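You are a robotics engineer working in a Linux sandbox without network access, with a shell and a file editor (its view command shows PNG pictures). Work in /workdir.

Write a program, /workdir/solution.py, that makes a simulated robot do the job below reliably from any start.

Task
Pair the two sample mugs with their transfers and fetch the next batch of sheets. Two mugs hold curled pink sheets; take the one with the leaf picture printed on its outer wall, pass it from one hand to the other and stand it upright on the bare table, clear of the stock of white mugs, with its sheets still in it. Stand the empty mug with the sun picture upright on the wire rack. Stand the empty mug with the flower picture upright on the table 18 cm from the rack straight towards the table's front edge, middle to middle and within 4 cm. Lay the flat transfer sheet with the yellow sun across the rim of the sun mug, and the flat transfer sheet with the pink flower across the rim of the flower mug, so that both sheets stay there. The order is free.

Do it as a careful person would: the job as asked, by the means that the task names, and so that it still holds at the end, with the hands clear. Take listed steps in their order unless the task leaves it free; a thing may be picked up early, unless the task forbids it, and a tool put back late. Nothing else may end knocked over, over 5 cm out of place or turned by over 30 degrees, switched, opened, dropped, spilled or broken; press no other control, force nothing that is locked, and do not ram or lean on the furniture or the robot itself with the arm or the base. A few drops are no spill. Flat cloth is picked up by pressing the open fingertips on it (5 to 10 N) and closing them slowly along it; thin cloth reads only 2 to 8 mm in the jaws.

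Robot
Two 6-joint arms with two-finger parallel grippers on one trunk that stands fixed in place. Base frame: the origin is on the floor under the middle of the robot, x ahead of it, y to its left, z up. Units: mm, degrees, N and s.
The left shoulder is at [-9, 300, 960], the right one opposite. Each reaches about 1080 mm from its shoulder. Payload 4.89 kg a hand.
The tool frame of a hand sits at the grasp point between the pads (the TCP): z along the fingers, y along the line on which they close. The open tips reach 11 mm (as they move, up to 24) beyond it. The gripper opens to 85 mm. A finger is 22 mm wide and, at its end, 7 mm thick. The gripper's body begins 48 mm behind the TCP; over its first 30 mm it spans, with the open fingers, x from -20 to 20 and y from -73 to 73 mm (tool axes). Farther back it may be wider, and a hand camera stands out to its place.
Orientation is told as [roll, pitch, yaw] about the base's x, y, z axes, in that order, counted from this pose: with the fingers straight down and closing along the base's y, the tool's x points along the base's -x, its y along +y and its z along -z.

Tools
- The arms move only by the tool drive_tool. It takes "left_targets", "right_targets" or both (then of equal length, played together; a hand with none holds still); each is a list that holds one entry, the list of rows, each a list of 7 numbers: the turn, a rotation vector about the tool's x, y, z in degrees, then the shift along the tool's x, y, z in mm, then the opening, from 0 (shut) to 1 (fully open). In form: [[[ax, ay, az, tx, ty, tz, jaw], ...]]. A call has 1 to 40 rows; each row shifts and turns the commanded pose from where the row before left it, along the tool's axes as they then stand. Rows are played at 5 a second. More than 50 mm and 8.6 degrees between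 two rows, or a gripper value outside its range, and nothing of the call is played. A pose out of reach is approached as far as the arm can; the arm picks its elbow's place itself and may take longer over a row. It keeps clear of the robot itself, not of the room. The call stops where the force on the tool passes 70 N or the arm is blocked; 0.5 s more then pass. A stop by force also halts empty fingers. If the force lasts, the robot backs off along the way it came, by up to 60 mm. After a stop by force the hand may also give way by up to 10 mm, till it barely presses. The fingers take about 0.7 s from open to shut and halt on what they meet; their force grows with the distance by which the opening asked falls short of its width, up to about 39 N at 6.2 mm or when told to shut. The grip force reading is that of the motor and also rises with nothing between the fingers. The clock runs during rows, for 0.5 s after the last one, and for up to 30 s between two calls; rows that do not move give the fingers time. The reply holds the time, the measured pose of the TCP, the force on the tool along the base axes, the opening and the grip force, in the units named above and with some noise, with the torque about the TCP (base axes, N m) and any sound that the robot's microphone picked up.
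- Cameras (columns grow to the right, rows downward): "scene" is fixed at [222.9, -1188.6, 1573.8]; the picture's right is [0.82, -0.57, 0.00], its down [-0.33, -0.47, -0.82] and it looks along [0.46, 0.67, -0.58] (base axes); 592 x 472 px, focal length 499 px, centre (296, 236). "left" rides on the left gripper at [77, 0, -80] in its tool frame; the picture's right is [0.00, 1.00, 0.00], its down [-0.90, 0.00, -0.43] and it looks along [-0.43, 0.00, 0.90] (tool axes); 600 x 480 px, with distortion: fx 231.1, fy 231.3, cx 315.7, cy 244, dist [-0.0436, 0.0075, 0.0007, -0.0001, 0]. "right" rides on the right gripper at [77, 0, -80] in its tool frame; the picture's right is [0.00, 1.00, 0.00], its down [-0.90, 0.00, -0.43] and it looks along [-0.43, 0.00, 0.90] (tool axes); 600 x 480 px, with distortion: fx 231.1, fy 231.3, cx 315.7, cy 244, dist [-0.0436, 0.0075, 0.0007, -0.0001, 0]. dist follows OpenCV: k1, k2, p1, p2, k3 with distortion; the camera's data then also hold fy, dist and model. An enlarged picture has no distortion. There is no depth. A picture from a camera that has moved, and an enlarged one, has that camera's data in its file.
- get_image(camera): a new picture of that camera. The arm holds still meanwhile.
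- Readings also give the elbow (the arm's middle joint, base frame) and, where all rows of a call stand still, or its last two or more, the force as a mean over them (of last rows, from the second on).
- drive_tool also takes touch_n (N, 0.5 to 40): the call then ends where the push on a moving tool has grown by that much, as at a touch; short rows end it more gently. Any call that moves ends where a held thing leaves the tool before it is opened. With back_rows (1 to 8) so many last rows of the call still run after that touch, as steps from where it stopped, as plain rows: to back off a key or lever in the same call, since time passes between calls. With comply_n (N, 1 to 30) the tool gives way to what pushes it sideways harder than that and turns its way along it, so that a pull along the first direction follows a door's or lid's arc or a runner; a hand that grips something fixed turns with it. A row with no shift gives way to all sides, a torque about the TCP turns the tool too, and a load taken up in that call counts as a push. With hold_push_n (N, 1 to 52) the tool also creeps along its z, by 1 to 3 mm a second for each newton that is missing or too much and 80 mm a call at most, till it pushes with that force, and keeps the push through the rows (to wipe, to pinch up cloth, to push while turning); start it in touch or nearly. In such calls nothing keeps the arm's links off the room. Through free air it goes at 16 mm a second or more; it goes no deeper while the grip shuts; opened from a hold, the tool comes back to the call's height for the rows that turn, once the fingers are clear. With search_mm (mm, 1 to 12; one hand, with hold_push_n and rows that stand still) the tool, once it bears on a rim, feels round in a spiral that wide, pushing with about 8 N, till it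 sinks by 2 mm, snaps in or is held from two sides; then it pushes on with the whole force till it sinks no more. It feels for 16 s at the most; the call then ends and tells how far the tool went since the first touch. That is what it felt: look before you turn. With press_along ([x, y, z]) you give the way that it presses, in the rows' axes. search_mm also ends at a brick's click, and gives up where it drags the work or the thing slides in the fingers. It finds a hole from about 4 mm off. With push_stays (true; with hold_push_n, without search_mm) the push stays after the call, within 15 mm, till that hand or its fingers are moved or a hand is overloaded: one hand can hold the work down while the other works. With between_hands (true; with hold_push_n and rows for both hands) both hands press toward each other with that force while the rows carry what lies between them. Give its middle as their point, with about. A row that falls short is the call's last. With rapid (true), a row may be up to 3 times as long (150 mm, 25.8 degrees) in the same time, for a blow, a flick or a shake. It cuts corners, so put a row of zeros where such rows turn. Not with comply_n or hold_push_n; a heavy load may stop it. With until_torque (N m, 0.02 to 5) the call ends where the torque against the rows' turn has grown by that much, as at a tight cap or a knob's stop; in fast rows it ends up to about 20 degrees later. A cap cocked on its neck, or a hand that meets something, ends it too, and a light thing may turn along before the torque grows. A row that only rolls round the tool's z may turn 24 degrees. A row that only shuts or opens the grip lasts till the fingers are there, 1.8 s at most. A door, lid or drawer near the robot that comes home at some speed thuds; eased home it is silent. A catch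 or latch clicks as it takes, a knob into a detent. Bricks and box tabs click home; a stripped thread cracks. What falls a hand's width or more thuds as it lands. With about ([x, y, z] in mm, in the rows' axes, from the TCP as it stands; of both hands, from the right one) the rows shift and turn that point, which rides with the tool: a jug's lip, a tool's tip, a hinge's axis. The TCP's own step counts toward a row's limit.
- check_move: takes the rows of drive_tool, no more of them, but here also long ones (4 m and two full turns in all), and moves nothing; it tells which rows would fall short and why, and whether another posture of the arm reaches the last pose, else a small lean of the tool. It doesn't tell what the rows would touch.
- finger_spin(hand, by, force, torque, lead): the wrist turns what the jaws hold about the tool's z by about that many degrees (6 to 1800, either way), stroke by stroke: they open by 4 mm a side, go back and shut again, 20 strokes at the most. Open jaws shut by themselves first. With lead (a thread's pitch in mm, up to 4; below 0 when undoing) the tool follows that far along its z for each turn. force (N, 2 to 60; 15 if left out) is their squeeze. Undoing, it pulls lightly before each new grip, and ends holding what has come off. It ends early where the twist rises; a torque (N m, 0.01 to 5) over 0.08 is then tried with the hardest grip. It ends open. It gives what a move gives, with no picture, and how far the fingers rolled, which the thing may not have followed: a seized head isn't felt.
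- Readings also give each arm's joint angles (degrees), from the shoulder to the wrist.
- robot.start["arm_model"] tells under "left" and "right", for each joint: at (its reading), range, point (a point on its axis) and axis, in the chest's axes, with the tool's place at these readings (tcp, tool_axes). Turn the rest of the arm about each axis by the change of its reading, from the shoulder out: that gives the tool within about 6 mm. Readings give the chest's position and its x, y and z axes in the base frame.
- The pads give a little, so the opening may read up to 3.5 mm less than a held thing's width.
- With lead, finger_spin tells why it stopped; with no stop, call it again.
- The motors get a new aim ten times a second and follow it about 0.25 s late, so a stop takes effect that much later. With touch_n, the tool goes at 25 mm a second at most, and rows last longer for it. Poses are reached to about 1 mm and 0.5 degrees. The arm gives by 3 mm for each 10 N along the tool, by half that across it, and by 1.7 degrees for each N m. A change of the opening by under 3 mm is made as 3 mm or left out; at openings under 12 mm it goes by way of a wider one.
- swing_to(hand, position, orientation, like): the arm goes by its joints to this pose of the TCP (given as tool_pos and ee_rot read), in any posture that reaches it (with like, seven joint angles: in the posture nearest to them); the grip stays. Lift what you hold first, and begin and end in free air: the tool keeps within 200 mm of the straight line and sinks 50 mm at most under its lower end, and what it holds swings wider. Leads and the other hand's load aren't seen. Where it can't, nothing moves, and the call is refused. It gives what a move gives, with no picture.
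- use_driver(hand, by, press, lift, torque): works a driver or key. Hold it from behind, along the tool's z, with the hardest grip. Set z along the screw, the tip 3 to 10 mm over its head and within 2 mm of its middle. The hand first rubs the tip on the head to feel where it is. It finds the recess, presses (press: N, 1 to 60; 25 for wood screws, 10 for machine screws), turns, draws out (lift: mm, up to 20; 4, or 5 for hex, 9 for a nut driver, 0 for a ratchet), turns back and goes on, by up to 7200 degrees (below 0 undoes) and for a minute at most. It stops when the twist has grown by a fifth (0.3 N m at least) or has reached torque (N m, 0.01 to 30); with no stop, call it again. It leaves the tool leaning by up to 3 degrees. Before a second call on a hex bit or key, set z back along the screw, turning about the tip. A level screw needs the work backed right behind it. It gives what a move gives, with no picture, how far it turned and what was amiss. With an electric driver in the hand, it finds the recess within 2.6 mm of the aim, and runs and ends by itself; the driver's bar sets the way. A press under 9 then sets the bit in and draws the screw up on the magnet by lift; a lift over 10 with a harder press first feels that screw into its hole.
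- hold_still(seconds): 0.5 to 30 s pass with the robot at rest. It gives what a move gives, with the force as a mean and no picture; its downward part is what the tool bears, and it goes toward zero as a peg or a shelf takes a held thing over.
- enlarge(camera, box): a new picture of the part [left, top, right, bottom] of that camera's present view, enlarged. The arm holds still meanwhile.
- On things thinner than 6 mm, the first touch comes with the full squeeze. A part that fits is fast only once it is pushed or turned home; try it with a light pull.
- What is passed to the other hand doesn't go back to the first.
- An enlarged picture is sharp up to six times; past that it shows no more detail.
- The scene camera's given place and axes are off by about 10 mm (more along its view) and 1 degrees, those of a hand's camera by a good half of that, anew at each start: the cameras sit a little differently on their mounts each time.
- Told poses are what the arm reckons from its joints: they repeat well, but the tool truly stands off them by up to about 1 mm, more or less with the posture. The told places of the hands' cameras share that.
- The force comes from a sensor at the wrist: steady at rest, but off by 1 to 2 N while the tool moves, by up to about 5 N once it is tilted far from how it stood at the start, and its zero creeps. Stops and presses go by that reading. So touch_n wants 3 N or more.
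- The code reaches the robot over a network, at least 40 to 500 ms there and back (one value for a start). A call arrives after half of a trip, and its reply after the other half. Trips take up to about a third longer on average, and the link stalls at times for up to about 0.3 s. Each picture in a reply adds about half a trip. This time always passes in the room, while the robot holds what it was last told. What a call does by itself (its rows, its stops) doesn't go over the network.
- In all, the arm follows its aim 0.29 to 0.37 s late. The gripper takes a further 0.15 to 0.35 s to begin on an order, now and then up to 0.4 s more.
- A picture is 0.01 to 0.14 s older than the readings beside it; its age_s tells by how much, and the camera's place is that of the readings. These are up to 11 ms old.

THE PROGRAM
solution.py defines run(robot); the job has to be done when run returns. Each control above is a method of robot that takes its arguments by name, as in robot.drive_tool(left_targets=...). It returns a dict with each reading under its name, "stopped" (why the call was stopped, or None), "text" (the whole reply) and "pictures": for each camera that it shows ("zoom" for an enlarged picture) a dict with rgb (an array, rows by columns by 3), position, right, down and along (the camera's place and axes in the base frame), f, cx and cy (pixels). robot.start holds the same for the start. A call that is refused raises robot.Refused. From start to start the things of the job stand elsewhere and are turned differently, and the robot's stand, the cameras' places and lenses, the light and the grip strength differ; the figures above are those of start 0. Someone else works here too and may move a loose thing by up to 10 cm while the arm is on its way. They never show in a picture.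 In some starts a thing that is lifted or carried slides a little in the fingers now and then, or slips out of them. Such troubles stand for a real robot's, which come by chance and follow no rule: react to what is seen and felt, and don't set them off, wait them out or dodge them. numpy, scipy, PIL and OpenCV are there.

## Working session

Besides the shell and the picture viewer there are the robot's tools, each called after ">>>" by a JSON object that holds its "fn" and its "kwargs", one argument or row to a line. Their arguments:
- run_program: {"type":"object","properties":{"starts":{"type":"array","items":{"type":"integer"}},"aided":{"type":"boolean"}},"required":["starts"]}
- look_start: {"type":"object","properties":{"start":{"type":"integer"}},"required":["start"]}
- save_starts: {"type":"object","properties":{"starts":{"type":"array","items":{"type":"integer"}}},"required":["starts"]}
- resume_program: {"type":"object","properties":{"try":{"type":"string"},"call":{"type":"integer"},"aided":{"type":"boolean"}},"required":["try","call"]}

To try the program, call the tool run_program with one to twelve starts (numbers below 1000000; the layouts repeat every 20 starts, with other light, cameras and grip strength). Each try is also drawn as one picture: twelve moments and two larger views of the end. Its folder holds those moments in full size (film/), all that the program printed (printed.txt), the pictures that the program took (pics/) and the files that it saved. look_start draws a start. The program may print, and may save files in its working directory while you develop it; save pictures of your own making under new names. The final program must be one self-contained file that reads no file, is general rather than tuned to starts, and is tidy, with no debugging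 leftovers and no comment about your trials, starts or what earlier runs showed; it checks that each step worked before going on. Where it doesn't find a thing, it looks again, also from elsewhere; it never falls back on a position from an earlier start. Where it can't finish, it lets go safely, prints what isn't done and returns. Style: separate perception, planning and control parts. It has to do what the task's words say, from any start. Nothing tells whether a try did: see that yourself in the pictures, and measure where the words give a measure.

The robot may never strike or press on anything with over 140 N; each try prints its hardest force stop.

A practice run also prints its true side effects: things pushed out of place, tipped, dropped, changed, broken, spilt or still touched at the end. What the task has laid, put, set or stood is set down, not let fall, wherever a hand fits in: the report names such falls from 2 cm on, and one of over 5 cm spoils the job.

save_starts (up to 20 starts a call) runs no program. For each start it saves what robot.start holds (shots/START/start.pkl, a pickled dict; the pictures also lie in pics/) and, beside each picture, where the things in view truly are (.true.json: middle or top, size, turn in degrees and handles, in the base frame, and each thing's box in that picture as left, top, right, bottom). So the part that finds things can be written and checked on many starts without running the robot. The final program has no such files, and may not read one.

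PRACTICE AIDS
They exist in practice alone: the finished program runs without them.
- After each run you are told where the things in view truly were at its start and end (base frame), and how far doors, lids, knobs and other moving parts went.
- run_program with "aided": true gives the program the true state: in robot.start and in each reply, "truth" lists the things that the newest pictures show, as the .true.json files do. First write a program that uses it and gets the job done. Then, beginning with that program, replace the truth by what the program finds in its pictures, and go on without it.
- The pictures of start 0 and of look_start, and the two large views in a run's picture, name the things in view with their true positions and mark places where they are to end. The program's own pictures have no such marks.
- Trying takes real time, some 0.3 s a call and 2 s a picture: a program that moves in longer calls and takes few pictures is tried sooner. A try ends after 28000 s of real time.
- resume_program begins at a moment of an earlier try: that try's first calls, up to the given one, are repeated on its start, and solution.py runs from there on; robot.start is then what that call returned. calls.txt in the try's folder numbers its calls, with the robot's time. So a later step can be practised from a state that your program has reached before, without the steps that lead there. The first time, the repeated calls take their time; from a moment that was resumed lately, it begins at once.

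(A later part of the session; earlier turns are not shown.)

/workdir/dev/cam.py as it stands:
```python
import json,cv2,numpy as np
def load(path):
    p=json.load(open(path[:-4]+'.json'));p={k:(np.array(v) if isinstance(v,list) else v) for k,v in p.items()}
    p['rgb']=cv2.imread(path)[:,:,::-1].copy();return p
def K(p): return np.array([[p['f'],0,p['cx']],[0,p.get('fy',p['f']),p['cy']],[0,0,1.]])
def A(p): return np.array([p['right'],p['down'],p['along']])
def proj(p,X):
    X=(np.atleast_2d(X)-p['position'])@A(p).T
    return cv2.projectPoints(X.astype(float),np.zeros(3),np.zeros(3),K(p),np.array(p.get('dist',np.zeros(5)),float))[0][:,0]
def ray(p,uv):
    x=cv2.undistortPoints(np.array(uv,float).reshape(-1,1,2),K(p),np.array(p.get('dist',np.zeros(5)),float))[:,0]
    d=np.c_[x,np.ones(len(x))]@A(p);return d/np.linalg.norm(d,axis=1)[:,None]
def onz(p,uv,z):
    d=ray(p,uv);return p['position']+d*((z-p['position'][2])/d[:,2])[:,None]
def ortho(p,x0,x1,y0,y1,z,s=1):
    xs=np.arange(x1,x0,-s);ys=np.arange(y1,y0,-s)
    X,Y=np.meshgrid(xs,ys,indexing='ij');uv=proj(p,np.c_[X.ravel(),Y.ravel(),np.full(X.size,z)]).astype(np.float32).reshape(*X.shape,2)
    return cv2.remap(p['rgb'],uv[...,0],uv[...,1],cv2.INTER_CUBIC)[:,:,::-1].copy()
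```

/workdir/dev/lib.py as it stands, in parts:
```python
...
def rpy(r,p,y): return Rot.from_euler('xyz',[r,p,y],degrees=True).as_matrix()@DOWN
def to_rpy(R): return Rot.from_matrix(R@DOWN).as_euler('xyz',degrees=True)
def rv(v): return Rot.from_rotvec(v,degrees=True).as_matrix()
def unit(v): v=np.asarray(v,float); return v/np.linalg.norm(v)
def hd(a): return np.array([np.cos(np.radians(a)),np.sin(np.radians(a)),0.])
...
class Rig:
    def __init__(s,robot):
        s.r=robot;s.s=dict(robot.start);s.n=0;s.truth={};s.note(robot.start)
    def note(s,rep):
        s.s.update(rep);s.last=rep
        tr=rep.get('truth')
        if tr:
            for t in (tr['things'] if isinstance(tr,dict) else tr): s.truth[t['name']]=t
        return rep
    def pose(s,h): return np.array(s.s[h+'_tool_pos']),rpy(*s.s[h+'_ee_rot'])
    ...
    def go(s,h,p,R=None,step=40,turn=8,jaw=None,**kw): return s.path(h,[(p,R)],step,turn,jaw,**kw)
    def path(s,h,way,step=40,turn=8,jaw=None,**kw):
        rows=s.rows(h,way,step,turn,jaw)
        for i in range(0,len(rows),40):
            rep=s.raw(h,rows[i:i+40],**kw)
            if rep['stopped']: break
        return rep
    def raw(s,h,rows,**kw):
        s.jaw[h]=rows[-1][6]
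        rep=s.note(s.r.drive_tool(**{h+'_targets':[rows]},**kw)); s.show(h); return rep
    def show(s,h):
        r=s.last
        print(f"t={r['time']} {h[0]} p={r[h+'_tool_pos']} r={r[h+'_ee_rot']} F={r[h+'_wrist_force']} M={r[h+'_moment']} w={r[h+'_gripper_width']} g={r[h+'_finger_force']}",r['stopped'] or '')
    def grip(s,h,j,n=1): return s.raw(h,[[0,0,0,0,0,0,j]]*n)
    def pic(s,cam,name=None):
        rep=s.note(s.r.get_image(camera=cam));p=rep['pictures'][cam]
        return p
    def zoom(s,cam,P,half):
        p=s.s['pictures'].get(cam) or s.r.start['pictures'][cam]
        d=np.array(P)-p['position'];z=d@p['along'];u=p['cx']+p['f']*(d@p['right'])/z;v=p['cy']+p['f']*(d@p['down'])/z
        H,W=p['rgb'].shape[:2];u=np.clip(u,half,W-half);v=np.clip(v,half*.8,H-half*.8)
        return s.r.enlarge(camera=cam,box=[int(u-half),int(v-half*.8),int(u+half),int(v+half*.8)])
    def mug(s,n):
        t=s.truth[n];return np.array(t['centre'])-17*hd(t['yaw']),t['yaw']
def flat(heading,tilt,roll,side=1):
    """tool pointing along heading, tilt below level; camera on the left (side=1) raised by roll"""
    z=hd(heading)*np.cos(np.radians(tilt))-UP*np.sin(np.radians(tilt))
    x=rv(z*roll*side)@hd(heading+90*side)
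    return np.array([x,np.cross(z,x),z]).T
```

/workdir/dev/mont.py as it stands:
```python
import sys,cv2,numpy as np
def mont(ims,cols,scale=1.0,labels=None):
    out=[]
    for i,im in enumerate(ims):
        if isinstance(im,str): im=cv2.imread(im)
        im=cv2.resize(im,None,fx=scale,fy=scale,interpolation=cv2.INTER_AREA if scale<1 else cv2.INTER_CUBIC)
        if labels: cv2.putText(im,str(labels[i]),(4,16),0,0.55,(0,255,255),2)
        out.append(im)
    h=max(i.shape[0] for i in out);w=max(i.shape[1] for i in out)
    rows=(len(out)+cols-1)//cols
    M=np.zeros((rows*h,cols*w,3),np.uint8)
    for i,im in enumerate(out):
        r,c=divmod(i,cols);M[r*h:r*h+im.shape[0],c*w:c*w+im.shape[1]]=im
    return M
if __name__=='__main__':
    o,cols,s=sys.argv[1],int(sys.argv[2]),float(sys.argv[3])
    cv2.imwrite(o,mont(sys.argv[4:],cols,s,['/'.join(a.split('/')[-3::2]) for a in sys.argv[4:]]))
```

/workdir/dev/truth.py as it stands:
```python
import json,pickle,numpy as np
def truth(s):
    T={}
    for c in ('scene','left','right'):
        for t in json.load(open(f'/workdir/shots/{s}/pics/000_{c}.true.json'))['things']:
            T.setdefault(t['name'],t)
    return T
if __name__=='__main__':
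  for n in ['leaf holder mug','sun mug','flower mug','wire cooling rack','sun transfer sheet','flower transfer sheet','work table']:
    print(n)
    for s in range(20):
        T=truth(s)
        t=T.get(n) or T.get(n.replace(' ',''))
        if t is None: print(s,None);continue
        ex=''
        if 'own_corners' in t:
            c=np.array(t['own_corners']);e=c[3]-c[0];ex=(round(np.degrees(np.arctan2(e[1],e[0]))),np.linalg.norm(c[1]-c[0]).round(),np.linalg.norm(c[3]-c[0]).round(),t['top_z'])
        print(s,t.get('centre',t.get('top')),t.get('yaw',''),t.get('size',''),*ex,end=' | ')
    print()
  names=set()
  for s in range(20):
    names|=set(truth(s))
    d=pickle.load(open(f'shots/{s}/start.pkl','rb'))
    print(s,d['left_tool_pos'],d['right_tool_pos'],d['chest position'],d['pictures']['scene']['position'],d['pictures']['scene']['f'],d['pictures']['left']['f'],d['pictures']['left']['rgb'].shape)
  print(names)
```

>>> {"fn": "run_program", "kwargs": {
  "starts": [13],
  "aided": true
}}

```text
start 13: the program ran to its end; ended at 26 s after 13 calls; force stops 0; side effects: none; picture: runs/003_start13/film.png
truly, at the start (base frame, mm): leaf holder mug middle [756.0, -875.0, 903.0], turned 128.0 degrees; work table top [636.0, 255.0, 760.0], turned -90.0 degrees; sun mug middle [597.0, -410.0, 808.0], turned 0.0 degrees; cooling rack top [696.0, -217.0, 780.0], turned -90.0 degrees; sun transfer sheet middle [420.0, -400.0, 760.0], its own corners [[369.0, -361.0, 760.0], [378.0, -449.0, 760.0], [471.0, -439.0, 760.0], [462.0, -351.0, 760.0]], 100% lying open; flower mug middle [797.0, -410.0, 808.0], turned 0.0 degrees; flower transfer sheet middle [410.0, -260.0, 760.0], its own corners [[370.0, -210.0, 760.0], [357.0, -297.0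, 760.0], [450.0, -310.0, 760.0], [463.0, -223.0, 760.0]], 100% lying open; blank mug middle [434.0, -746.0, 808.0], turned -49.0 degrees; blank mug middle [424.0, -831.0, 808.0], turned -138.0 degrees; wire cooling rack middle [696.0, -217.0, 770.0], turned -90.0 degrees; blank mug middle [413.0, -915.0, 808.0], turned -121.0 degrees; blank mug middle [432.0, -661.0, 808.0], turned -53.0 degrees; tape strip middle [532.0, -826.0, 934.0], its own corners [[519.0, -803.0, 932.0], [510.0, -811.0, 932.0], [545.0, -849.0, 937.0], [554.0, -841.0, 937.0]], 100% lying open; blank mug middle [431.0, -992.0, 808.0], turned -128.0 degrees; blank mug middle [501.0, -702.0, 808.0], turned 118.0 degrees; tape strip middle [565.0, -861.0, 951.0], its own corners [[554.0, -841.0, 937.0], [546.0, -849.0, 937.0], [575.0, -881.0, 966.0], [584.0, -872.0, 966.0]], 100% lying open
truly, at the end (base frame, mm): leaf holder mug middle [756.0, -875.0, 903.0], turned 128.0 degrees; work table top [636.0, 255.0, 760.0], turned -90.0 degrees; sun mug middle [597.0, -410.0, 808.0], turned 0.0 degrees; cooling rack top [696.0, -217.0, 780.0], turned -90.0 degrees; sun transfer sheet middle [420.0, -400.0, 760.0], its own corners [[369.0, -361.0, 760.0], [378.0, -449.0, 760.0], [471.0, -439.0, 760.0], [462.0, -351.0, 760.0]], 100% lying open; flower mug middle [797.0, -410.0, 808.0], turned 0.0 degrees; flower transfer sheet middle [285.0, -203.0, 760.0], its own corners [[238.0, -159.0, 757.0], [238.0, -247.0, 757.0], [332.0, -247.0, 760.0], [332.0, -159.0, 760.0]], 100% lying open; blank mug middle [460.0, -557.0, 808.0], turned 44.0 degrees; blank mug middle [542.0, -543.0, 808.0], turned 45.0 degrees; blank mug middle [625.0, -530.0, 808.0], turned 39.0 degrees; blank mug middle [432.0, -661.0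, 808.0], turned -53.0 degrees; blank mug middle [534.0, -625.0, 808.0], turned 44.0 degrees; wire cooling rack middle [696.0, -217.0, 770.0], turned -90.0 degrees; blank mug middle [593.0, -636.0, 808.0], turned -128.0 degrees; blank mug middle [683.0, -552.0, 808.0], turned -131.0 degrees; blank mug middle [501.0, -702.0, 808.0], turned 118.0 degrees
[   1.1   24.8    0.   150.6  247.5   42.5 -103.4]
time: 3.6
left_tool_pos: [449.8, 99.8, 1000.2]
left_ee_rot: [77.9, 0.1, -139.9]
left_wrist_force: [-1.4, -1.2, 1.4]
left_moment: [0.19, 0.13, 0.36]
left_gripper_width: 85.3
left_finger_force: 0.1
left_joint angles: [1.3, -5.5, 0.0, 132.7, 19.2, -42.8, 76.6]
left_elbow: [19.0, 414.1, 1382.9]
right_tool_pos: [160.5, -777.5, 1019.1]
right_ee_rot: [-0.1, 0.0, 0.0]
right_wrist_force: [-0.4, -0.1, 0.4]
right_moment: [0.01, -0.05, 0.01]
right_gripper_width: 85.3
right_finger_force: 0.0
right_joint angles: [-95.5, -18.2, 0.0, 123.4, 105.3, 90.0, -95.5]
right_elbow: [80.0, -289.0, 1363.8]
chest position: [0.1, -0.0, 960.0]
chest axes: [[1.0, 0.0001, 0.0], [-0.0001, 1.0, 0.0], [0.0, 0.0, 1.0]]
t=6.9 r p=[400.2, -399.2, 1049.4] r=[-0.2, 0.0, 0.0] F=[-1.1, 0.2, 0.0] M=[-0.01, -0.15, 0.01] w=85.3 g=0.0 
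t=9.3 r p=[431.4, -260.1, 800.1] r=[-0.2, 0.2, -8.0] F=[-0.3, 0.7, 0.5] M=[-0.08, -0.06, 0.0] w=43.2 g=0.1 
t=11.7 r p=[432.8, -259.9, 783.1] r=[-0.1, 0.1, -8.0] F=[0.0, 0.3, 0.6] M=[-0.05, 0.0, 0.0] w=43.2 g=0.0 stopped in row 8 (right hand): the force on the tool changed by as much as was asked; the commanded pose now lies on the row's line, as far along as the tool got
t=15.3 r p=[307.6, -199.8, 783.0] r=[-0.1, -0.2, 0.0] F=[0.6, 0.1, 1.6] M=[0.0, 0.01, -0.01] w=43.2 g=0.3 
t=16.7 r p=[306.6, -200.3, 811.5] r=[-0.1, -0.1, 0.0] F=[0.0, -0.3, 0.4] M=[0.03, 0.01, -0.01] w=43.2 g=0.2 
t=19.9 r p=[375.0, -330.0, 900.2] r=[0.2, 0.1, -89.9] F=[-0.2, 0.7, -0.8] M=[-0.1, -0.03, 0.01] w=85.3 g=0.0 
{'name': 'flower transfer sheet', 'centre': [285.0, -203.0, 760.0], 'corners': [[332.0, -247.0, 760.0], [332.0, -159.0, 760.0], [238.0, -159.0, 757.0], [238.0, -247.0, 757.0]], 'top_z': 761.0, 'own_corners': [[238.0, -159.0, 757.0], [238.0, -247.0, 757.0], [332.0, -247.0, 760.0], [332.0, -159.0, 760.0]], 'lies_open': 1.0}
t=23.3 l p=[237.3, -104.5, 867.0] r=[77.5, 19.5, -172.0] F=[-0.3, -1.3, 0.7] M=[0.11, 0.04, 0.17] w=34.0 g=0.1 
t=25.1 l p=[238.4, -105.2, 787.4] r=[76.9, 19.3, -172.7] F=[-1.1, -1.4, 0.9] M=[0.14, 0.0, 0.3] w=34.0 g=0.0 
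taken
```

```bash
cd /workdir; ls runs/003_start13/pics/*.png; python3 dev/mont.py v/a.png 2 1 $(ls runs/003_start13/pics/*.png | grep -v 000_ | head -6)
```

```text
runs/003_start13/pics/000_left.png
runs/003_start13/pics/000_right.png
runs/003_start13/pics/000_scene.png
runs/003_start13/pics/010_right.png
runs/003_start13/pics/011_zoom.png
runs/003_start13/pics/015_left.png
runs/003_start13/pics/016_zoom.png
```

View /workdir/v/a.png

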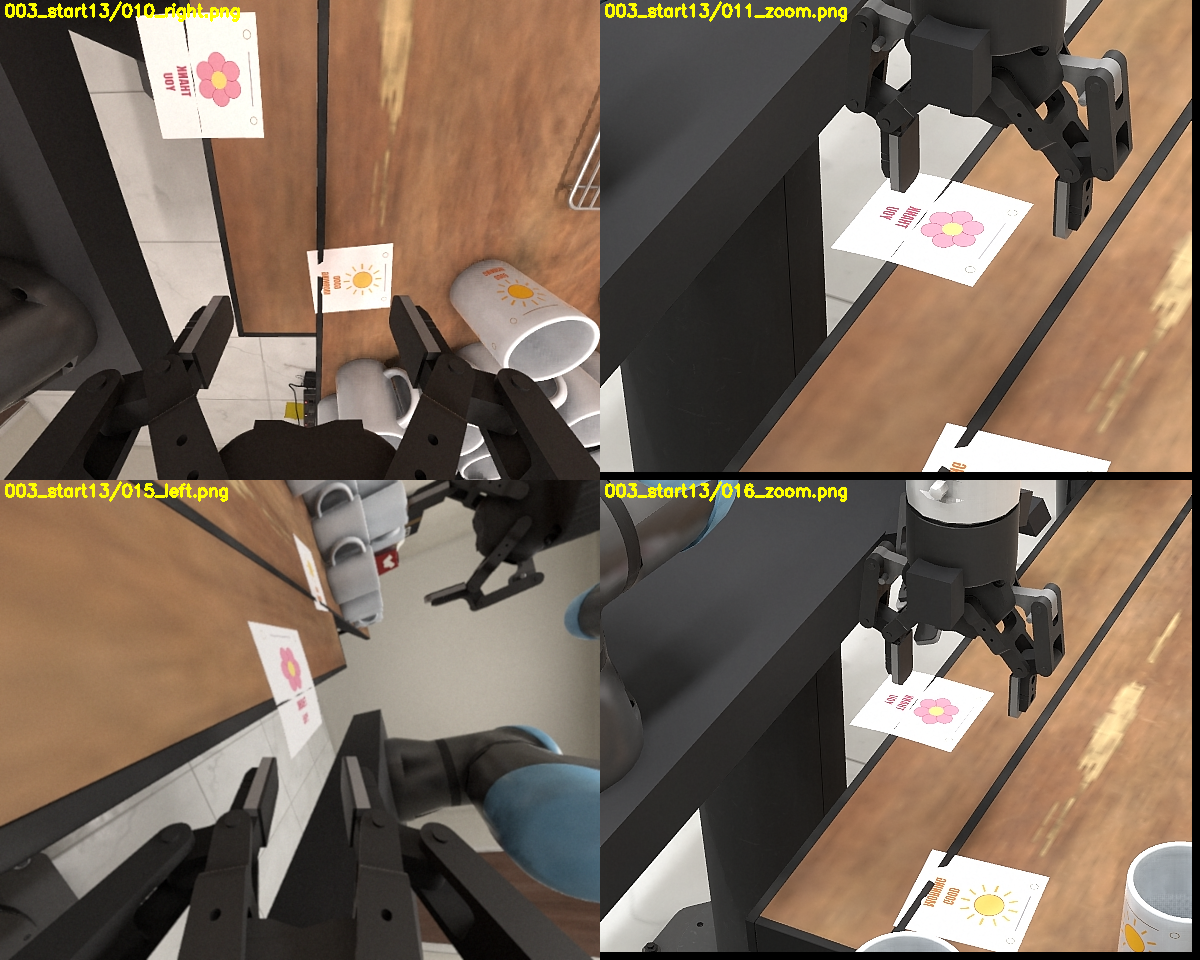

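```bash
cd /workdir && python3 - <<'E'
s=open('dev/lib.py').read()
s=s.replace("r['stopped'] or '')","[l for l in r['text'].split('\\n') if not l.startswith(('left_','right_','time','chest','left joints','right joints'))] or '')")
s=s.replace("s.r=robot;","s.r=robot;s.jaw={h:min(1,robot.start[h+'_gripper_width']/85) if robot.start[h+'_finger_force']<3 else 0. for h in('left','right')};")
s=s.replace("p=s.s['pictures'].get(cam) or s.r.start['pictures'][cam]","p=s.r.start['pictures'].get(cam) or s.__dict__.get('sc') or s.__dict__.setdefault('sc',s.pic(cam))")
open('dev/lib.py','w').write(s)
E
cat runs/003_start13/calls.txt; cat > dev/e3.py <<'E'
def run(robot):
    g=Rig(robot);g.show('left')
    g.go('left',[300,-100,900])
    edge=275
    for side in (1,):
      for h in (-90,-85,-78,-70,-60,-45,-25,0):
        for t in (0,10,15,20,25,30,35,40,45,50,55,60):
            R=flat(h,t,15 if h<-50 else 0,side);c=np.array([edge-27,-156,757])
            p,R0=g.pose('left')
            rows=g.rows('left',[(c+[0,0,140],R),(c,R)],step=1000,turn=170)
            r=robot.check_move(left_targets=[rows])
            print(side,h,t,r['text'][:150].replace('\n',' '))
            if 'short' not in r['text']: break
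E
cat dev/lib.py dev/e3.py > solution.py
```

```text
1 3.6 s swing_to
2 6.9 s drive_tool
3 9.3 s drive_tool
4 11.7 s drive_tool
5 15.3 s drive_tool
6 16.7 s drive_tool
7 19.9 s drive_tool
8 20.1 s get_image
9 20.4 s enlarge
10 23.3 s drive_tool
11 25.1 s drive_tool
12 25.3 s get_image
13 25.6 s enlarge
```

>>> {"fn": "resume_program", "kwargs": {
  "try": "003_start13",
  "call": 11,
  "aided": true
}}

```text
start 13: the program ran to its end; ended at 37 s after 55 calls; force stops 0; side effects: none; picture: runs/004_start13/film.png
truly, at the start (base frame, mm): leaf holder mug middle [756.0, -875.0, 903.0], turned 128.0 degrees; work table top [636.0, 255.0, 760.0], turned -90.0 degrees; sun mug middle [597.0, -410.0, 808.0], turned 0.0 degrees; cooling rack top [696.0, -217.0, 780.0], turned -90.0 degrees; sun transfer sheet middle [420.0, -400.0, 760.0], its own corners [[369.0, -361.0, 760.0], [378.0, -449.0, 760.0], [471.0, -439.0, 760.0], [462.0, -351.0, 760.0]], 100% lying open; flower mug middle [797.0, -410.0, 808.0], turned 0.0 degrees; flower transfer sheet middle [410.0, -260.0, 760.0], its own corners [[370.0, -210.0, 760.0], [357.0, -297.0, 760.0], [450.0, -310.0, 760.0], [463.0, -223.0, 760.0]], 100% lying open; blank mug middle [434.0, -746.0, 808.0], turned -49.0 degrees; blank mug middle [424.0, -831.0, 808.0], turned -138.0 degrees; wire cooling rack middle [696.0, -217.0, 770.0], turned -90.0 degrees; blank mug middle [413.0, -915.0, 808.0], turned -121.0 degrees; blank mug middle [432.0, -661.0, 808.0], turned -53.0 degrees; tape strip middle [532.0, -826.0, 934.0], its own corners [[519.0, -803.0, 932.0], [510.0, -811.0, 932.0], [545.0, -849.0, 937.0], [554.0, -841.0, 937.0]], 100% lying open; blank mug middle [431.0, -992.0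, 808.0], turned -128.0 degrees; blank mug middle [501.0, -702.0, 808.0], turned 118.0 degrees; tape strip middle [565.0, -861.0, 951.0], its own corners [[554.0, -841.0, 937.0], [546.0, -849.0, 937.0], [575.0, -881.0, 966.0], [584.0, -872.0, 966.0]], 100% lying open
truly, at the end (base frame, mm): leaf holder mug middle [756.0, -875.0, 903.0], turned 128.0 degrees; work table top [636.0, 255.0, 760.0], turned -90.0 degrees; sun mug middle [597.0, -410.0, 808.0], turned 0.0 degrees; cooling rack top [696.0, -217.0, 780.0], turned -90.0 degrees; sun transfer sheet middle [420.0, -400.0, 760.0], its own corners [[369.0, -361.0, 760.0], [378.0, -449.0, 760.0], [471.0, -439.0, 760.0], [462.0, -351.0, 760.0]], 100% lying open; flower mug middle [797.0, -410.0, 808.0], turned 0.0 degrees; flower transfer sheet middle [285.0, -203.0, 760.0], its own corners [[238.0, -159.0, 757.0], [238.0, -247.0, 757.0], [332.0, -247.0, 760.0], [332.0, -159.0, 760.0]], 100% lying open; blank mug middle [460.0, -557.0, 808.0], turned 44.0 degrees; blank mug middle [542.0, -543.0, 808.0], turned 45.0 degrees; blank mug middle [625.0, -530.0, 808.0], turned 39.0 degrees; blank mug middle [432.0, -661.0, 808.0], turned -53.0 degrees; blank mug middle [534.0, -625.0, 808.0], turned 44.0 degrees; wire cooling rack middle [696.0, -217.0, 770.0], turned -90.0 degrees; blank mug middle [593.0, -636.0, 808.0], turned -128.0 degrees; blank mug middle [683.0, -552.0, 808.0], turned -131.0 degrees; blank mug middle [501.0, -702.0, 808.0], turned 118.0 degrees
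: row 2 (row 2: the arm would meet the other arm; short by 50.0 mm and 0.0 degrees; no clear posture reaches the last pose f
1 -25 50 left hand would fall short: row 2 (row 2: the arm would meet the robot's body; short by 36.0 mm and 0.0 degrees; no clear posture reaches the last pos
1 -25 55 left hand would fall short: row 2 (row 2: the arm would meet the robot's body; short by 28.0 mm and 0.0 degrees; no clear posture reaches the last pos
1 -25 60 left hand would fall short: row 2 (row 2: the arm would meet the robot's body; short by 19.0 mm and 0.0 degrees; no clear posture reaches the last pos
1 0 0 left hand would fall short: row 1, 2 (row 1: the arm would meet the robot's body; short by 11.0 mm and 11.0 degrees; no clear posture reaches the last
1 0 10 left hand would fall short: row 1, 2 (row 1: the arm would meet the robot's body; short by 13.0 mm and 14.0 degrees; no clear posture reaches the last
1 0 15 left hand would fall short: row 1, 2 (row 1: the arm would meet the other arm; short by 11.0 mm and 12.0 degrees; no clear posture reaches the last po
1 0 20 left hand would fall short: row 1, 2 (row 1: the arm would meet the other arm; short by 12.0 mm and 14.0 degrees; no clear posture reaches the last po
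1 0 25 left hand would fall short: row 1, 2 (row 1: the arm would meet the other arm; short by 13.0 mm and 15.0 degrees; no clear posture reaches the last po
1 0 30 left hand would fall short: row 1, 2 (row 1: the arm would meet the other arm; short by 13.0 mm and 15.0 degrees; no clear posture reaches the last po
1 0 35 left hand would fall short: row 1, 2 (row 1: the arm would meet the other arm; short by 13.0 mm and 15.0 degrees; no clear posture reaches the last po
1 0 40 left hand would fall short: row 1, 2 (row 1: the arm would meet the other arm; short by 12.0 mm and 14.0 degrees; no clear posture reaches the last po
1 0 45 left hand would fall short: row 1, 2 (row 1: the arm would meet the other arm; short by 10.0 mm and 13.0 degrees; no clear posture reaches the last po
1 0 50 left hand would fall short: row 1, 2 (row 1: the arm would meet the other arm; short by 4.0 mm and 5.0 degrees; no clear posture reaches the last pose
1 0 55 left hand would fall short: row 2 (row 2: the arm would meet the other arm; short by 124.0 mm and 0.0 degrees; no clear posture reaches the last pose 
1 0 60 left hand would fall short: row 2 (row 2: the arm would meet the other arm; short by 92.0 mm and 0.0 degrees; no clear posture reaches the last pose f
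```

```bash
cd /workdir; head -30 runs/004_start13/printed.txt | sed 's/left hand would fall short//; s/no clear posture.*//' | cut -c1-130
```

```text
t=25.1 l p=[238.2, -105.0, 787.5] r=[76.9, 19.3, -172.7] F=[-1.1, -1.4, 0.9] M=[0.14, 0.0, 0.3] w=34.0 g=0.1 ["left hand out of re
t=26.9 l p=[299.8, -99.6, 900.3] r=[76.9, 19.3, -172.8] F=[-1.4, -1.3, -0.5] M=[-0.06, -0.06, 0.33] w=34.0 g=0.0 
1 -90 0 every row is in reach
1 -85 0 every row is in reach
1 -78 0 : row 2 (row 2: the arm would meet the robot's body; short by 69.0 mm and 0.0 degrees; 
1 -78 10 : row 2 (row 2: the arm would meet the robot's body; short by 20.0 mm and 0.0 degrees; 
1 -78 15 every row is in reach
1 -70 0 : row 2 (row 2: the arm would meet the robot's body; short by 85.0 mm and 0.0 degrees; 
1 -70 10 : row 2 (row 2: the arm would meet the robot's body; short by 53.0 mm and 0.0 degrees; 
1 -70 15 : row 2 (row 2: the arm would meet the robot's body; short by 42.0 mm and 0.0 degrees; 
1 -70 20 : row 2 (row 2: the arm would meet the robot's body; short by 32.0 mm and 0.0 degrees; 
1 -70 25 : row 2 (row 2: the arm would meet the robot's body; short by 20.0 mm and 0.0 degrees; 
1 -70 30 : row 2 (row 2: the arm would meet the robot's body; short by 9.0 mm and 0.0 degrees; 
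1 -70 35 every row is in reach
1 -60 0 : row 2 (row 2: the arm would meet the robot's body; short by 85.0 mm and 0.0 degrees; 
1 -60 10 : row 2 (row 2: the arm would meet the robot's body; short by 58.0 mm and 0.0 degrees; 
1 -60 15 : row 2 (row 2: the arm would meet the robot's body; short by 51.0 mm and 0.0 degrees; 
1 -60 20 : row 2 (row 2: the arm would meet the robot's body; short by 42.0 mm and 0.0 degrees; 
1 -60 25 : row 2 (row 2: the arm would meet the robot's body; short by 35.0 mm and 0.0 degrees; 
1 -60 30 : row 2 (row 2: the arm would meet the robot's body; short by 26.0 mm and 0.0 degrees; 
1 -60 35 : row 2 (row 2: the arm would meet the robot's body; short by 18.0 mm and 0.0 degrees; 
1 -60 40 : row 2 (row 2: the arm would meet the robot's body; short by 7.0 mm and 0.0 degrees; 
1 -60 45 every row is in reach
1 -45 0 : row 2 (row 2: the arm would meet the robot's body; short by 85.0 mm and 0.0 degrees; 
1 -45 10 : row 2 (row 2: the arm would meet the robot's body; short by 61.0 mm and 0.0 degrees; 
1 -45 15 : row 2 (row 2: the arm would meet the robot's body; short by 52.0 mm and 0.0 degrees; 
1 -45 20 : row 2 (row 2: the arm would meet the robot's body; short by 42.0 mm and 0.0 degrees; 
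1 -45 25 : row 2 (row 2: the arm would meet the robot's body; short by 32.0 mm and 0.0 degrees; 
1 -45 30 : row 2 (row 2: the arm would meet the robot's body; short by 22.0 mm and 0.0 degrees; 
1 -45 35 : row 2 (row 2: the arm would meet the robot's body; short by 12.0 mm and 0.0 degrees; 
```

```bash
cd /workdir && head -1 runs/004_start13/printed.txt; cat > dev/e4.py <<'E'
def run(robot):
    g=Rig(robot);N='flower transfer sheet'
    def rep():
        g.pic('left');t=g.truth[N];print('   ',t['centre'],t['own_corners'],t['lies_open'])
    g.go('left',[250,-100,850])
    g.go('right',[400,-430,930],rpy(0,0,-90))
    edge=275
    R=flat(-82,15,15);z=R[:,2]
    c=np.array([edge-27,-159-8,758])-16*z
    g.go('left',c-z*40,R,step=20,jaw=.35)
    g.go('left',c,R,step=8);rep()
    g.raw('left',[[0]*6+[j] for j in (.28,.21,.15,0,0)]);rep()
    g.go('left',c+[0,0,15],R,step=5);rep()
    g.go('left',c+[0,0,60],R,step=10);rep()
    g.go('left',c+[100,60,120],flat(-82,0,0),step=20);rep()
    g.zoom('scene',c+[120,30,110],50)
E
cat dev/lib.py dev/e4.py > solution.py
```

```text
t=25.1 l p=[238.2, -105.0, 787.5] r=[76.9, 19.3, -172.7] F=[-1.1, -1.4, 0.9] M=[0.14, 0.0, 0.3] w=34.0 g=0.1 ["left hand out of reach, approached as far as the arm can: row 5 (row 5: the arm would meet the robot's body; short by 20.0 mm and 0.0 degrees)"]
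```

>>> {"fn": "resume_program", "kwargs": {
  "try": "003_start13",
  "call": 11,
  "aided": true
}}

```text
start 13: the program ran to its end; ended at 42 s after 15 calls; force stops 0; side effects: transfer c2 is still touched; picture: runs/005_start13/film.png
truly, at the start (base frame, mm): leaf holder mug middle [756.0, -875.0, 903.0], turned 128.0 degrees; work table top [636.0, 255.0, 760.0], turned -90.0 degrees; sun mug middle [597.0, -410.0, 808.0], turned 0.0 degrees; cooling rack top [696.0, -217.0, 780.0], turned -90.0 degrees; sun transfer sheet middle [420.0, -400.0, 760.0], its own corners [[369.0, -361.0, 760.0], [378.0, -449.0, 760.0], [471.0, -439.0, 760.0], [462.0, -351.0, 760.0]], 100% lying open; flower mug middle [797.0, -410.0, 808.0], turned 0.0 degrees; flower transfer sheet middle [410.0, -260.0, 760.0], its own corners [[370.0, -210.0, 760.0], [357.0, -297.0, 760.0], [450.0, -310.0, 760.0], [463.0, -223.0, 760.0]], 100% lying open; blank mug middle [434.0, -746.0, 808.0], turned -49.0 degrees; blank mug middle [424.0, -831.0, 808.0], turned -138.0 degrees; wire cooling rack middle [696.0, -217.0, 770.0], turned -90.0 degrees; blank mug middle [413.0, -915.0, 808.0], turned -121.0 degrees; blank mug middle [432.0, -661.0, 808.0], turned -53.0 degrees; tape strip middle [532.0, -826.0, 934.0], its own corners [[519.0, -803.0, 932.0], [510.0, -811.0, 932.0], [545.0, -849.0, 937.0], [554.0, -841.0, 937.0]], 100% lying open; blank mug middle [431.0, -992.0, 808.0], turned -128.0 degrees; blank mug middle [501.0, -702.0, 808.0], turned 118.0 degrees; tape strip middle [565.0, -861.0, 951.0], its own corners [[554.0, -841.0, 937.0], [546.0, -849.0, 937.0], [575.0, -881.0, 966.0], [584.0, -872.0, 966.0]], 100% lying open
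truly, at the end (base frame, mm): leaf holder mug middle [756.0, -875.0, 903.0], turned 128.0 degrees; work table top [636.0, 255.0, 760.0], turned -90.0 degrees; sun mug middle [597.0, -410.0, 808.0], turned 0.0 degrees; cooling rack top [696.0, -217.0, 780.0], turned -90.0 degrees; sun transfer sheet middle [420.0, -400.0, 760.0], its own corners [[369.0, -361.0, 760.0], [378.0, -449.0, 760.0], [471.0, -439.0, 760.0], [462.0, -351.0, 760.0]], 100% lying open; flower mug middle [797.0, -410.0, 808.0], turned 0.0 degrees; flower transfer sheet middle [384.0, -140.0, 867.0], its own corners [[337.0, -101.0, 882.0], [340.0, -188.0, 871.0], [426.0, -176.0, 834.0], [427.0, -93.0, 863.0]], 95% lying open; blank mug middle [460.0, -557.0, 808.0], turned 44.0 degrees; blank mug middle [542.0, -543.0, 808.0], turned 45.0 degrees; blank mug middle [432.0, -661.0, 808.0], turned -53.0 degrees; blank mug middle [534.0, -625.0, 808.0], turned 44.0 degrees; blank mug middle [625.0, -530.0, 808.0], turned 39.0 degrees; blank mug middle [593.0, -636.0, 808.0], turned -128.0 degrees; blank mug middle [598.0, -700.0, 903.0], turned -45.0 degrees; blank mug middle [501.0, -702.0, 808.0], turned 118.0 degrees; blank mug middle [434.0, -746.0, 808.0], turned -49.0 degrees
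t=26.3 l p=[250.1, -100.0, 850.1] r=[76.9, 19.3, -172.7] F=[-0.9, -1.1, 0.2] M=[0.04, -0.03, 0.25] w=34.0 g=0.2 
t=27.7 r p=[400.0, -430.9, 929.9] r=[-0.3, 0.3, -90.3] F=[-0.5, 0.6, 0.0] M=[-0.08, -0.08, 0.0] w=85.3 g=0.1 
t=29.3 l p=[241.0, -113.5, 772.9] r=[74.8, 14.9, -175.9] F=[-0.6, -1.5, 0.7] M=[0.12, 0.0, 0.22] w=29.9 g=0.0 
t=31.1 l p=[245.7, -151.8, 761.9] r=[74.3, 14.7, -176.0] F=[-0.8, -1.1, 0.3] M=[0.04, -0.01, 0.24] w=29.9 g=0.0 
    [285.0, -203.0, 760.0] [[238.0, -159.0, 757.0], [238.0, -247.0, 757.0], [332.0, -247.0, 760.0], [332.0, -159.0, 760.0]] 1.0
t=34.2 l p=[245.9, -151.6, 761.7] r=[74.5, 14.2, -175.9] F=[-0.7, -0.8, 0.4] M=[0.06, 0.0, 0.21] w=1.4 g=26.9 
    [284.0, -203.0, 763.0] [[238.0, -159.0, 757.0], [239.0, -247.0, 749.0], [330.0, -247.0, 773.0], [330.0, -160.0, 778.0]] 1.0
t=36.1 l p=[245.9, -151.4, 777.3] r=[74.3, 14.7, -176.0] F=[-0.8, -1.1, 0.0] M=[0.03, -0.01, 0.24] w=1.4 g=26.3 
    [286.0, -201.0, 770.0] [[238.0, -159.0, 773.0], [242.0, -245.0, 755.0], [335.0, -243.0, 767.0], [331.0, -158.0, 787.0]] 1.0
t=38.2 l p=[245.4, -151.7, 821.9] r=[74.2, 14.7, -176.0] F=[-0.7, -1.1, -0.2] M=[-0.01, -0.02, 0.22] w=1.4 g=26.3 
    [286.0, -196.0, 803.0] [[238.0, -160.0, 818.0], [243.0, -241.0, 787.0], [335.0, -226.0, 773.0], [329.0, -151.0, 820.0]] 0.93
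t=40.7 l p=[345.4, -91.8, 881.9] r=[90.1, -0.4, -172.3] F=[-1.2, -1.9, -0.2] M=[-0.05, -0.01, 0.31] w=1.4 g=26.4 
    [384.0, -140.0, 867.0] [[337.0, -101.0, 882.0], [340.0, -188.0, 872.0], [426.0, -176.0, 834.0], [427.0, -93.0, 863.0]] 0.95
```

```bash
cd /workdir
cat >> dev/lib.py <<'E'
def top(yaw,lean=0,heading=0):
    """fingers down at yaw, then leaned so that they point towards heading"""
    return rv(-lean*hd(heading+90))@rpy(0,0,yaw)
def wrap(a): return (a+180)%360-180
E
cat > dev/e5.py <<'E'
def run(robot):
    g=Rig(robot);T=g.truth
    def look(p,R,**k):
        g.go('right',p,R,step=48,**k);g.grip('right',g.jaw['right']);return g.pic('right')
    def tell(N):
        t=T[N];print('   ',N,t['centre'],t.get('own_corners') or (t['yaw'],t['tilt'],t['foot_top_z']),t.get('lies_open'))
    edge=T['work table']['top'][0]-361
    PARK=[420,330,1020.],flat(-60,12,0)
    g.note(robot.swing_to(hand='left',position=PARK[0],orientation=list(to_rpy(PARK[1])),like=[-30,-5,0,130,20,-40,75]));print(g.s['left_joint angles'])
    p,R=g.pose('right');g.go('right',[p[0],p[1],1100])
    look([560,-330,1060],top(0))
    look([500,-230,1000],top(-90))
    look([620,-250,1000],top(80,20,0))
    look([480,-250,960],top(-150,20,0))
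    rack=np.array(T['cooling rack']['top'])
    for N,goal in(('sun mug',rack+[0,0,1]),('flower mug',rack+[-180,0,-20])):
        c,yaw=g.mug(N)
        look([c[0]+30,c[1],940],top(0),jaw=1);c,yaw=g.mug(N)
        a=max((90,135,180,45),key=lambda a:min(abs(wrap(a-yaw)),80))
        R=top(a-90);G=c+37.5*hd(a);G[2]=848
        g.go('right',G+[0,0,45],R,jaw=.45);g.go('right',G,R,step=10)
        g.raw('right',[[0]*6+[j] for j in (.3,.2,0,0)])
        g.go('right',G+[0,0,40],R,step=10);g.pic('right');tell(N)
        turn=wrap(-45-yaw);turn=np.sign(turn)*max(0,abs(turn)-90)
        R=top(a-90+turn);D=goal+37.5*hd(a+turn)+[0,0,88]
        g.path('right',[(G+[0,100,40],None),([D[0],D[1],888],R)],step=25);g.pic('right');tell(N)
        g.go('right',D+[0,0,8],step=10)
        g.go('right',D-[0,0,6],step=1.5,touch_n=4)
        g.raw('right',[[0]*6+[j] for j in (.15,.3,.45)])
        g.go('right',D+[0,0,60],step=20);look(goal+[30,0,190],top(0),jaw=1);tell(N)
    for N,M in(('flower transfer sheet','flower mug'),('sun transfer sheet','sun mug')):
        s=np.array(T[N]['centre']);c=np.array(T[N]['own_corners']);e=c[3]-c[0];a=np.degrees(np.arctan2(e[1],e[0]))
        look(s+[50,0,160],top(0),jaw=1)
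        g.go('right',s+22*hd(a)+[0,0,32],top(a),jaw=.5)
        g.go('right',s+22*hd(a),step=2,touch_n=3)
        p,R=g.pose('right')
        g.raw('right',g.rows('right',[([edge+10+22,-200,p[2]],top(0))],step=10),hold_push_n=4)
        p,R=g.pose('right');g.go('right',p+[0,0,20],step=10)
        look([edge+90,-200,900],top(0),jaw=1);tell(N)
        g.go('right',[450,-470,1030],top(0))
        R=flat(-82,15,15);z=R[:,2]
        c=np.array([edge-27,T[N]['centre'][1]+44-8,758])-16*z
        g.path('left',[([edge,0,950],R),(c-z*40+[0,0,60],R)],jaw=.35)
        g.go('left',c-z*40,R,step=20);g.go('left',c,R,step=8)
        g.raw('left',[[0]*6+[j] for j in (.25,.15,0)])
        off=np.array(T[N]['centre'])-c;off[2]=0
        g.go('left',c+[0,0,170],R,step=20)
        m,_=g.mug(M);m[2]=T[M]['foot_top_z'][1]+2
        off=rv([0,0,12])@off;D=m-off;u=unit(off)
        g.path('left',[([D[0],D[1],950],flat(-70,0,12)),(D+15*u+[0,0,50],None)],step=25);g.pic('left');tell(N)
        g.go('left',D+15*u+[0,0,22],step=6);g.pic('left');tell(N)
        g.path('left',[(D+[0,0,12],flat(-70,0,6)),(D,flat(-70,0,0))],step=4,turn=2);g.pic('left');tell(N)
        g.raw('left',[[0]*6+[j] for j in (.15,.25)])
        g.go('left',D-50*hd(-70),step=10);g.pic('left');tell(N);tell(M)
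        g.zoom('scene',m,50)
        g.path('left',[(D-80*hd(-70)+[0,0,80],None),([450,250,1000],flat(-70,12,0))])
    look(rack+[-50,0,240],top(0),jaw=1)
    print('LEAF')
    c,yaw=g.mug('leaf holder mug')
    g.go('right',[560,-400,1100],top(0))
    look([640,-780,1100],top(-30))
    look([640,-950,1060],top(50))
    h=-20;R=top(h+180,25,h);G=c+37.5*hd(h-90);G[2]=943
    look(G+[-50,30,110],R);print(g.s['right_joint angles'])
    look(G+[0,0,55],R,jaw=.35)
    p=g.pic('right');robot.enlarge(camera='right',box=[150,50,500,330])
E
cat dev/lib.py dev/e5.py > solution.py
```

```text
(no output)
```

>>> {"fn": "run_program", "kwargs": {
  "starts": [10],
  "aided": true
}}

```text
start 10: the program ran to its end; ended at 169 s after 141 calls; force stops 0; side effects: none; picture: runs/006_start10/film.png
truly, at the start (base frame, mm): leaf holder mug middle [856.0, -875.0, 903.0], turned 128.0 degrees; work table top [736.0, 255.0, 760.0], turned -90.0 degrees; sun mug middle [679.0, -395.0, 808.0], turned -172.0 degrees; cooling rack top [792.0, -68.0, 780.0], turned -90.0 degrees; sun transfer sheet middle [520.0, -400.0, 760.0], its own corners [[469.0, -361.0, 760.0], [478.0, -449.0, 760.0], [571.0, -439.0, 760.0], [562.0, -351.0, 760.0]], 100% lying open; flower mug middle [897.0, -410.0, 808.0], turned 0.0 degrees; flower transfer sheet middle [510.0, -260.0, 760.0], its own corners [[470.0, -210.0, 760.0], [457.0, -297.0, 760.0], [550.0, -310.0, 760.0], [563.0, -223.0, 760.0]], 100% lying open; wire cooling rack middle [792.0, -68.0, 770.0], turned -90.0 degrees; blank mug middle [534.0, -746.0, 808.0], turned -49.0 degrees; blank mug middle [524.0, -831.0, 808.0], turned -138.0 degrees; blank mug middle [513.0, -915.0, 808.0], turned -121.0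 degrees; blank mug middle [532.0, -661.0, 808.0], turned -53.0 degrees; tape strip middle [632.0, -826.0, 934.0], its own corners [[619.0, -803.0, 932.0], [610.0, -811.0, 932.0], [645.0, -849.0, 937.0], [654.0, -841.0, 937.0]], 100% lying open
truly, at the end (base frame, mm): leaf holder mug middle [856.0, -875.0, 903.0], turned 128.0 degrees; work table top [736.0, 255.0, 760.0], turned -90.0 degrees; sun mug middle [679.0, -395.0, 808.0], turned -172.0 degrees; cooling rack top [792.0, -68.0, 780.0], turned -90.0 degrees; sun transfer sheet middle [520.0, -400.0, 760.0], its own corners [[469.0, -361.0, 760.0], [478.0, -449.0, 760.0], [571.0, -439.0, 760.0], [562.0, -351.0, 760.0]], 100% lying open; flower mug middle [897.0, -410.0, 808.0], turned 0.0 degrees; flower transfer sheet middle [510.0, -260.0, 760.0], its own corners [[470.0, -210.0, 760.0], [457.0, -297.0, 760.0], [550.0, -310.0, 760.0], [563.0, -223.0, 760.0]], 100% lying open; tape strip middle [695.0, -893.0, 967.0], its own corners [[684.0, -873.0, 966.0], [675.0, -881.0, 966.0], [705.0, -913.0, 962.0], [714.0, -905.0, 962.0]], 100% lying open; tape strip middle [719.0, -919.0, 944.0], its own corners [[714.0, -905.0, 961.0], [705.0, -913.0, 961.0], [721.0, -930.0, 923.0], [729.0, -921.0, 923.0]], 66% lying open; tape strip middle [665.0, -861.0, 951.0], its own corners [[654.0, -841.0, 937.0], [646.0, -849.0, 937.0], [675.0, -881.0, 966.0], [684.0, -872.0, 966.0]], 100% lying open; hills transfer sheet middle [781.0, -856.0, 910.0], its own corners [[755.0, -884.0, 863.0], [819.0, -853.0, 863.0], [819.0, -853.0, 957.0], [755.0, -884.0, 957.0]], 5% lying open; tape roll middle [692.0, -890.0, 920.0], turned to 3.3 degrees (shut 0.0, open 360.0); tape strip middle [721.0, -921.0, 902.0], its own corners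 [[730.0, -921.0, 923.0], [721.0, -930.0, 923.0], [709.0, -917.0, 882.0], [718.0, -909.0, 882.0]], 51% lying open; hills holder mug middle [783.0, -888.0, 903.0], turned -106.0 degrees; hills transfer sheet middle [871.0, -893.0, 910.0], its own corners [[885.0, -858.0, 863.0], [838.0, -911.0, 863.0], [838.0, -911.0, 957.0], [885.0, -858.0, 957.0]], 6% lying open; leaf transfer sheet middle [876.0, -900.0, 910.0], its own corners [[895.0, -867.0, 863.0], [840.0, -912.0, 863.0], [840.0, -913.0, 957.0], [895.0, -867.0, 957.0]], 6% lying open
truly, parts that move: tape roll turns from 0 (shut) to 360 (open) degrees: 3.3 at the start, 3.3 to 3.3 on the way, 3.3 at the end
.0, 760.0] [[469.0, -361.0, 760.0], [478.0, -449.0, 760.0], [571.0, -439.0, 760.0], [562.0, -351.0, 760.0]] 1.0
    sun mug [679.0, -395.0, 808.0] (-172.0, 0, [760.0, 855.0]) None
t=152.0 l p=[401.9, 90.4, 954.9] r=[78.1, 9.5, -173.7] F=[-1.1, -0.7, 0.5] M=[0.07, -0.02, 0.27] w=20.8 g=0.0 ['left hand out of reach, approached as far as the arm can: row 1 (row 1: joint 6 at its end (1 is at the shoulder); short by 36.0 mm and 0.0 degrees)']
t=152.9 r p=[560.8, -140.7, 881.5] r=[7.0, 18.5, -165.7] F=[0.0, 0.0, -0.2] M=[-0.03, -0.04, -0.03] w=85.1 g=0.0 ['right hand out of reach, approached as far as the arm can: row 1 (row 1: joint 6 at its end (1 is at the shoulder); short by 11.0 mm and 8.0 degrees)']
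t=153.8 r p=[560.8, -140.8, 881.5] r=[7.0, 18.4, -165.7] F=[0.6, 0.2, -0.5] M=[-0.05, 0.02, -0.04] w=85.1 g=0.0 
LEAF
t=154.8 r p=[559.8, -140.0, 881.6] r=[7.0, 18.4, -165.7] F=[0.8, 0.1, -0.2] M=[-0.02, 0.07, -0.03] w=85.1 g=0.2 ['right hand out of reach, approached as far as the arm can: row 1 (row 1: joint 6 at its end (1 is at the shoulder); short by 16.0 mm and 8.0 degrees)']
t=155.7 r p=[559.4, -140.7, 882.7] r=[7.0, 18.4, -165.7] F=[0.5, 0.1, 0.1] M=[-0.03, 0.05, -0.02] w=85.1 g=0.1 ['right hand out of reach, approached as far as the arm can: row 1 (row 1: joint 6 at its end (1 is at the shoulder); short by 37.0 mm and 8.0 degrees)']
t=156.5 r p=[559.4, -140.7, 882.6] r=[7.0, 18.4, -165.7] F=[0.5, 0.0, 0.1] M=[-0.02, 0.05, -0.02] w=85.1 g=0.1 
t=161.1 r p=[642.9, -949.9, 1063.2] r=[0.0, 0.0, 50.2] F=[0.8, 0.3, -0.1] M=[-0.05, 0.11, -0.03] w=85.1 g=0.0 
t=162.0 r p=[643.1, -949.4, 1063.5] r=[-0.1, 0.1, 50.3] F=[0.6, 0.3, 0.4] M=[-0.05, 0.06, -0.03] w=85.1 g=0.2 
t=164.9 r p=[764.5, -907.0, 1056.1] r=[-5.1, 19.6, 130.3] F=[0.1, 0.1, -0.4] M=[-0.04, -0.02, 0.01] w=85.1 g=0.1 ['right hand out of reach, approached as far as the arm can: row 11 (row 11: joint 6 at its end (1 is at the shoulder); short by 5.0 mm and 5.0 degrees)']
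t=165.8 r p=[764.5, -907.0, 1056.0] r=[-5.1, 19.6, 130.4] F=[0.1, -0.3, -0.4] M=[0.0, -0.01, 0.03] w=85.1 g=0.1 
[-44.6, 40.6, 0.0, 54.3, 114.9, 86.6, -175.3]
t=167.4 r p=[768.1, -906.8, 1054.0] r=[-5.1, 19.6, 130.4] F=[0.0, -0.3, -0.1] M=[0.02, 0.0, 0.01] w=30.4 g=0.1 ['right hand out of reach, approached as far as the arm can: row 1 (row 1: joint 6 at its end (1 is at the shoulder); short by 23.0 mm and 7.0 degrees)']
t=168.3 r p=[768.1, -906.8, 1054.2] r=[-5.1, 19.6, 130.4] F=[-0.1, -0.1, -0.2] M=[-0.02, -0.02, 0.0] w=30.4 g=0.1
```

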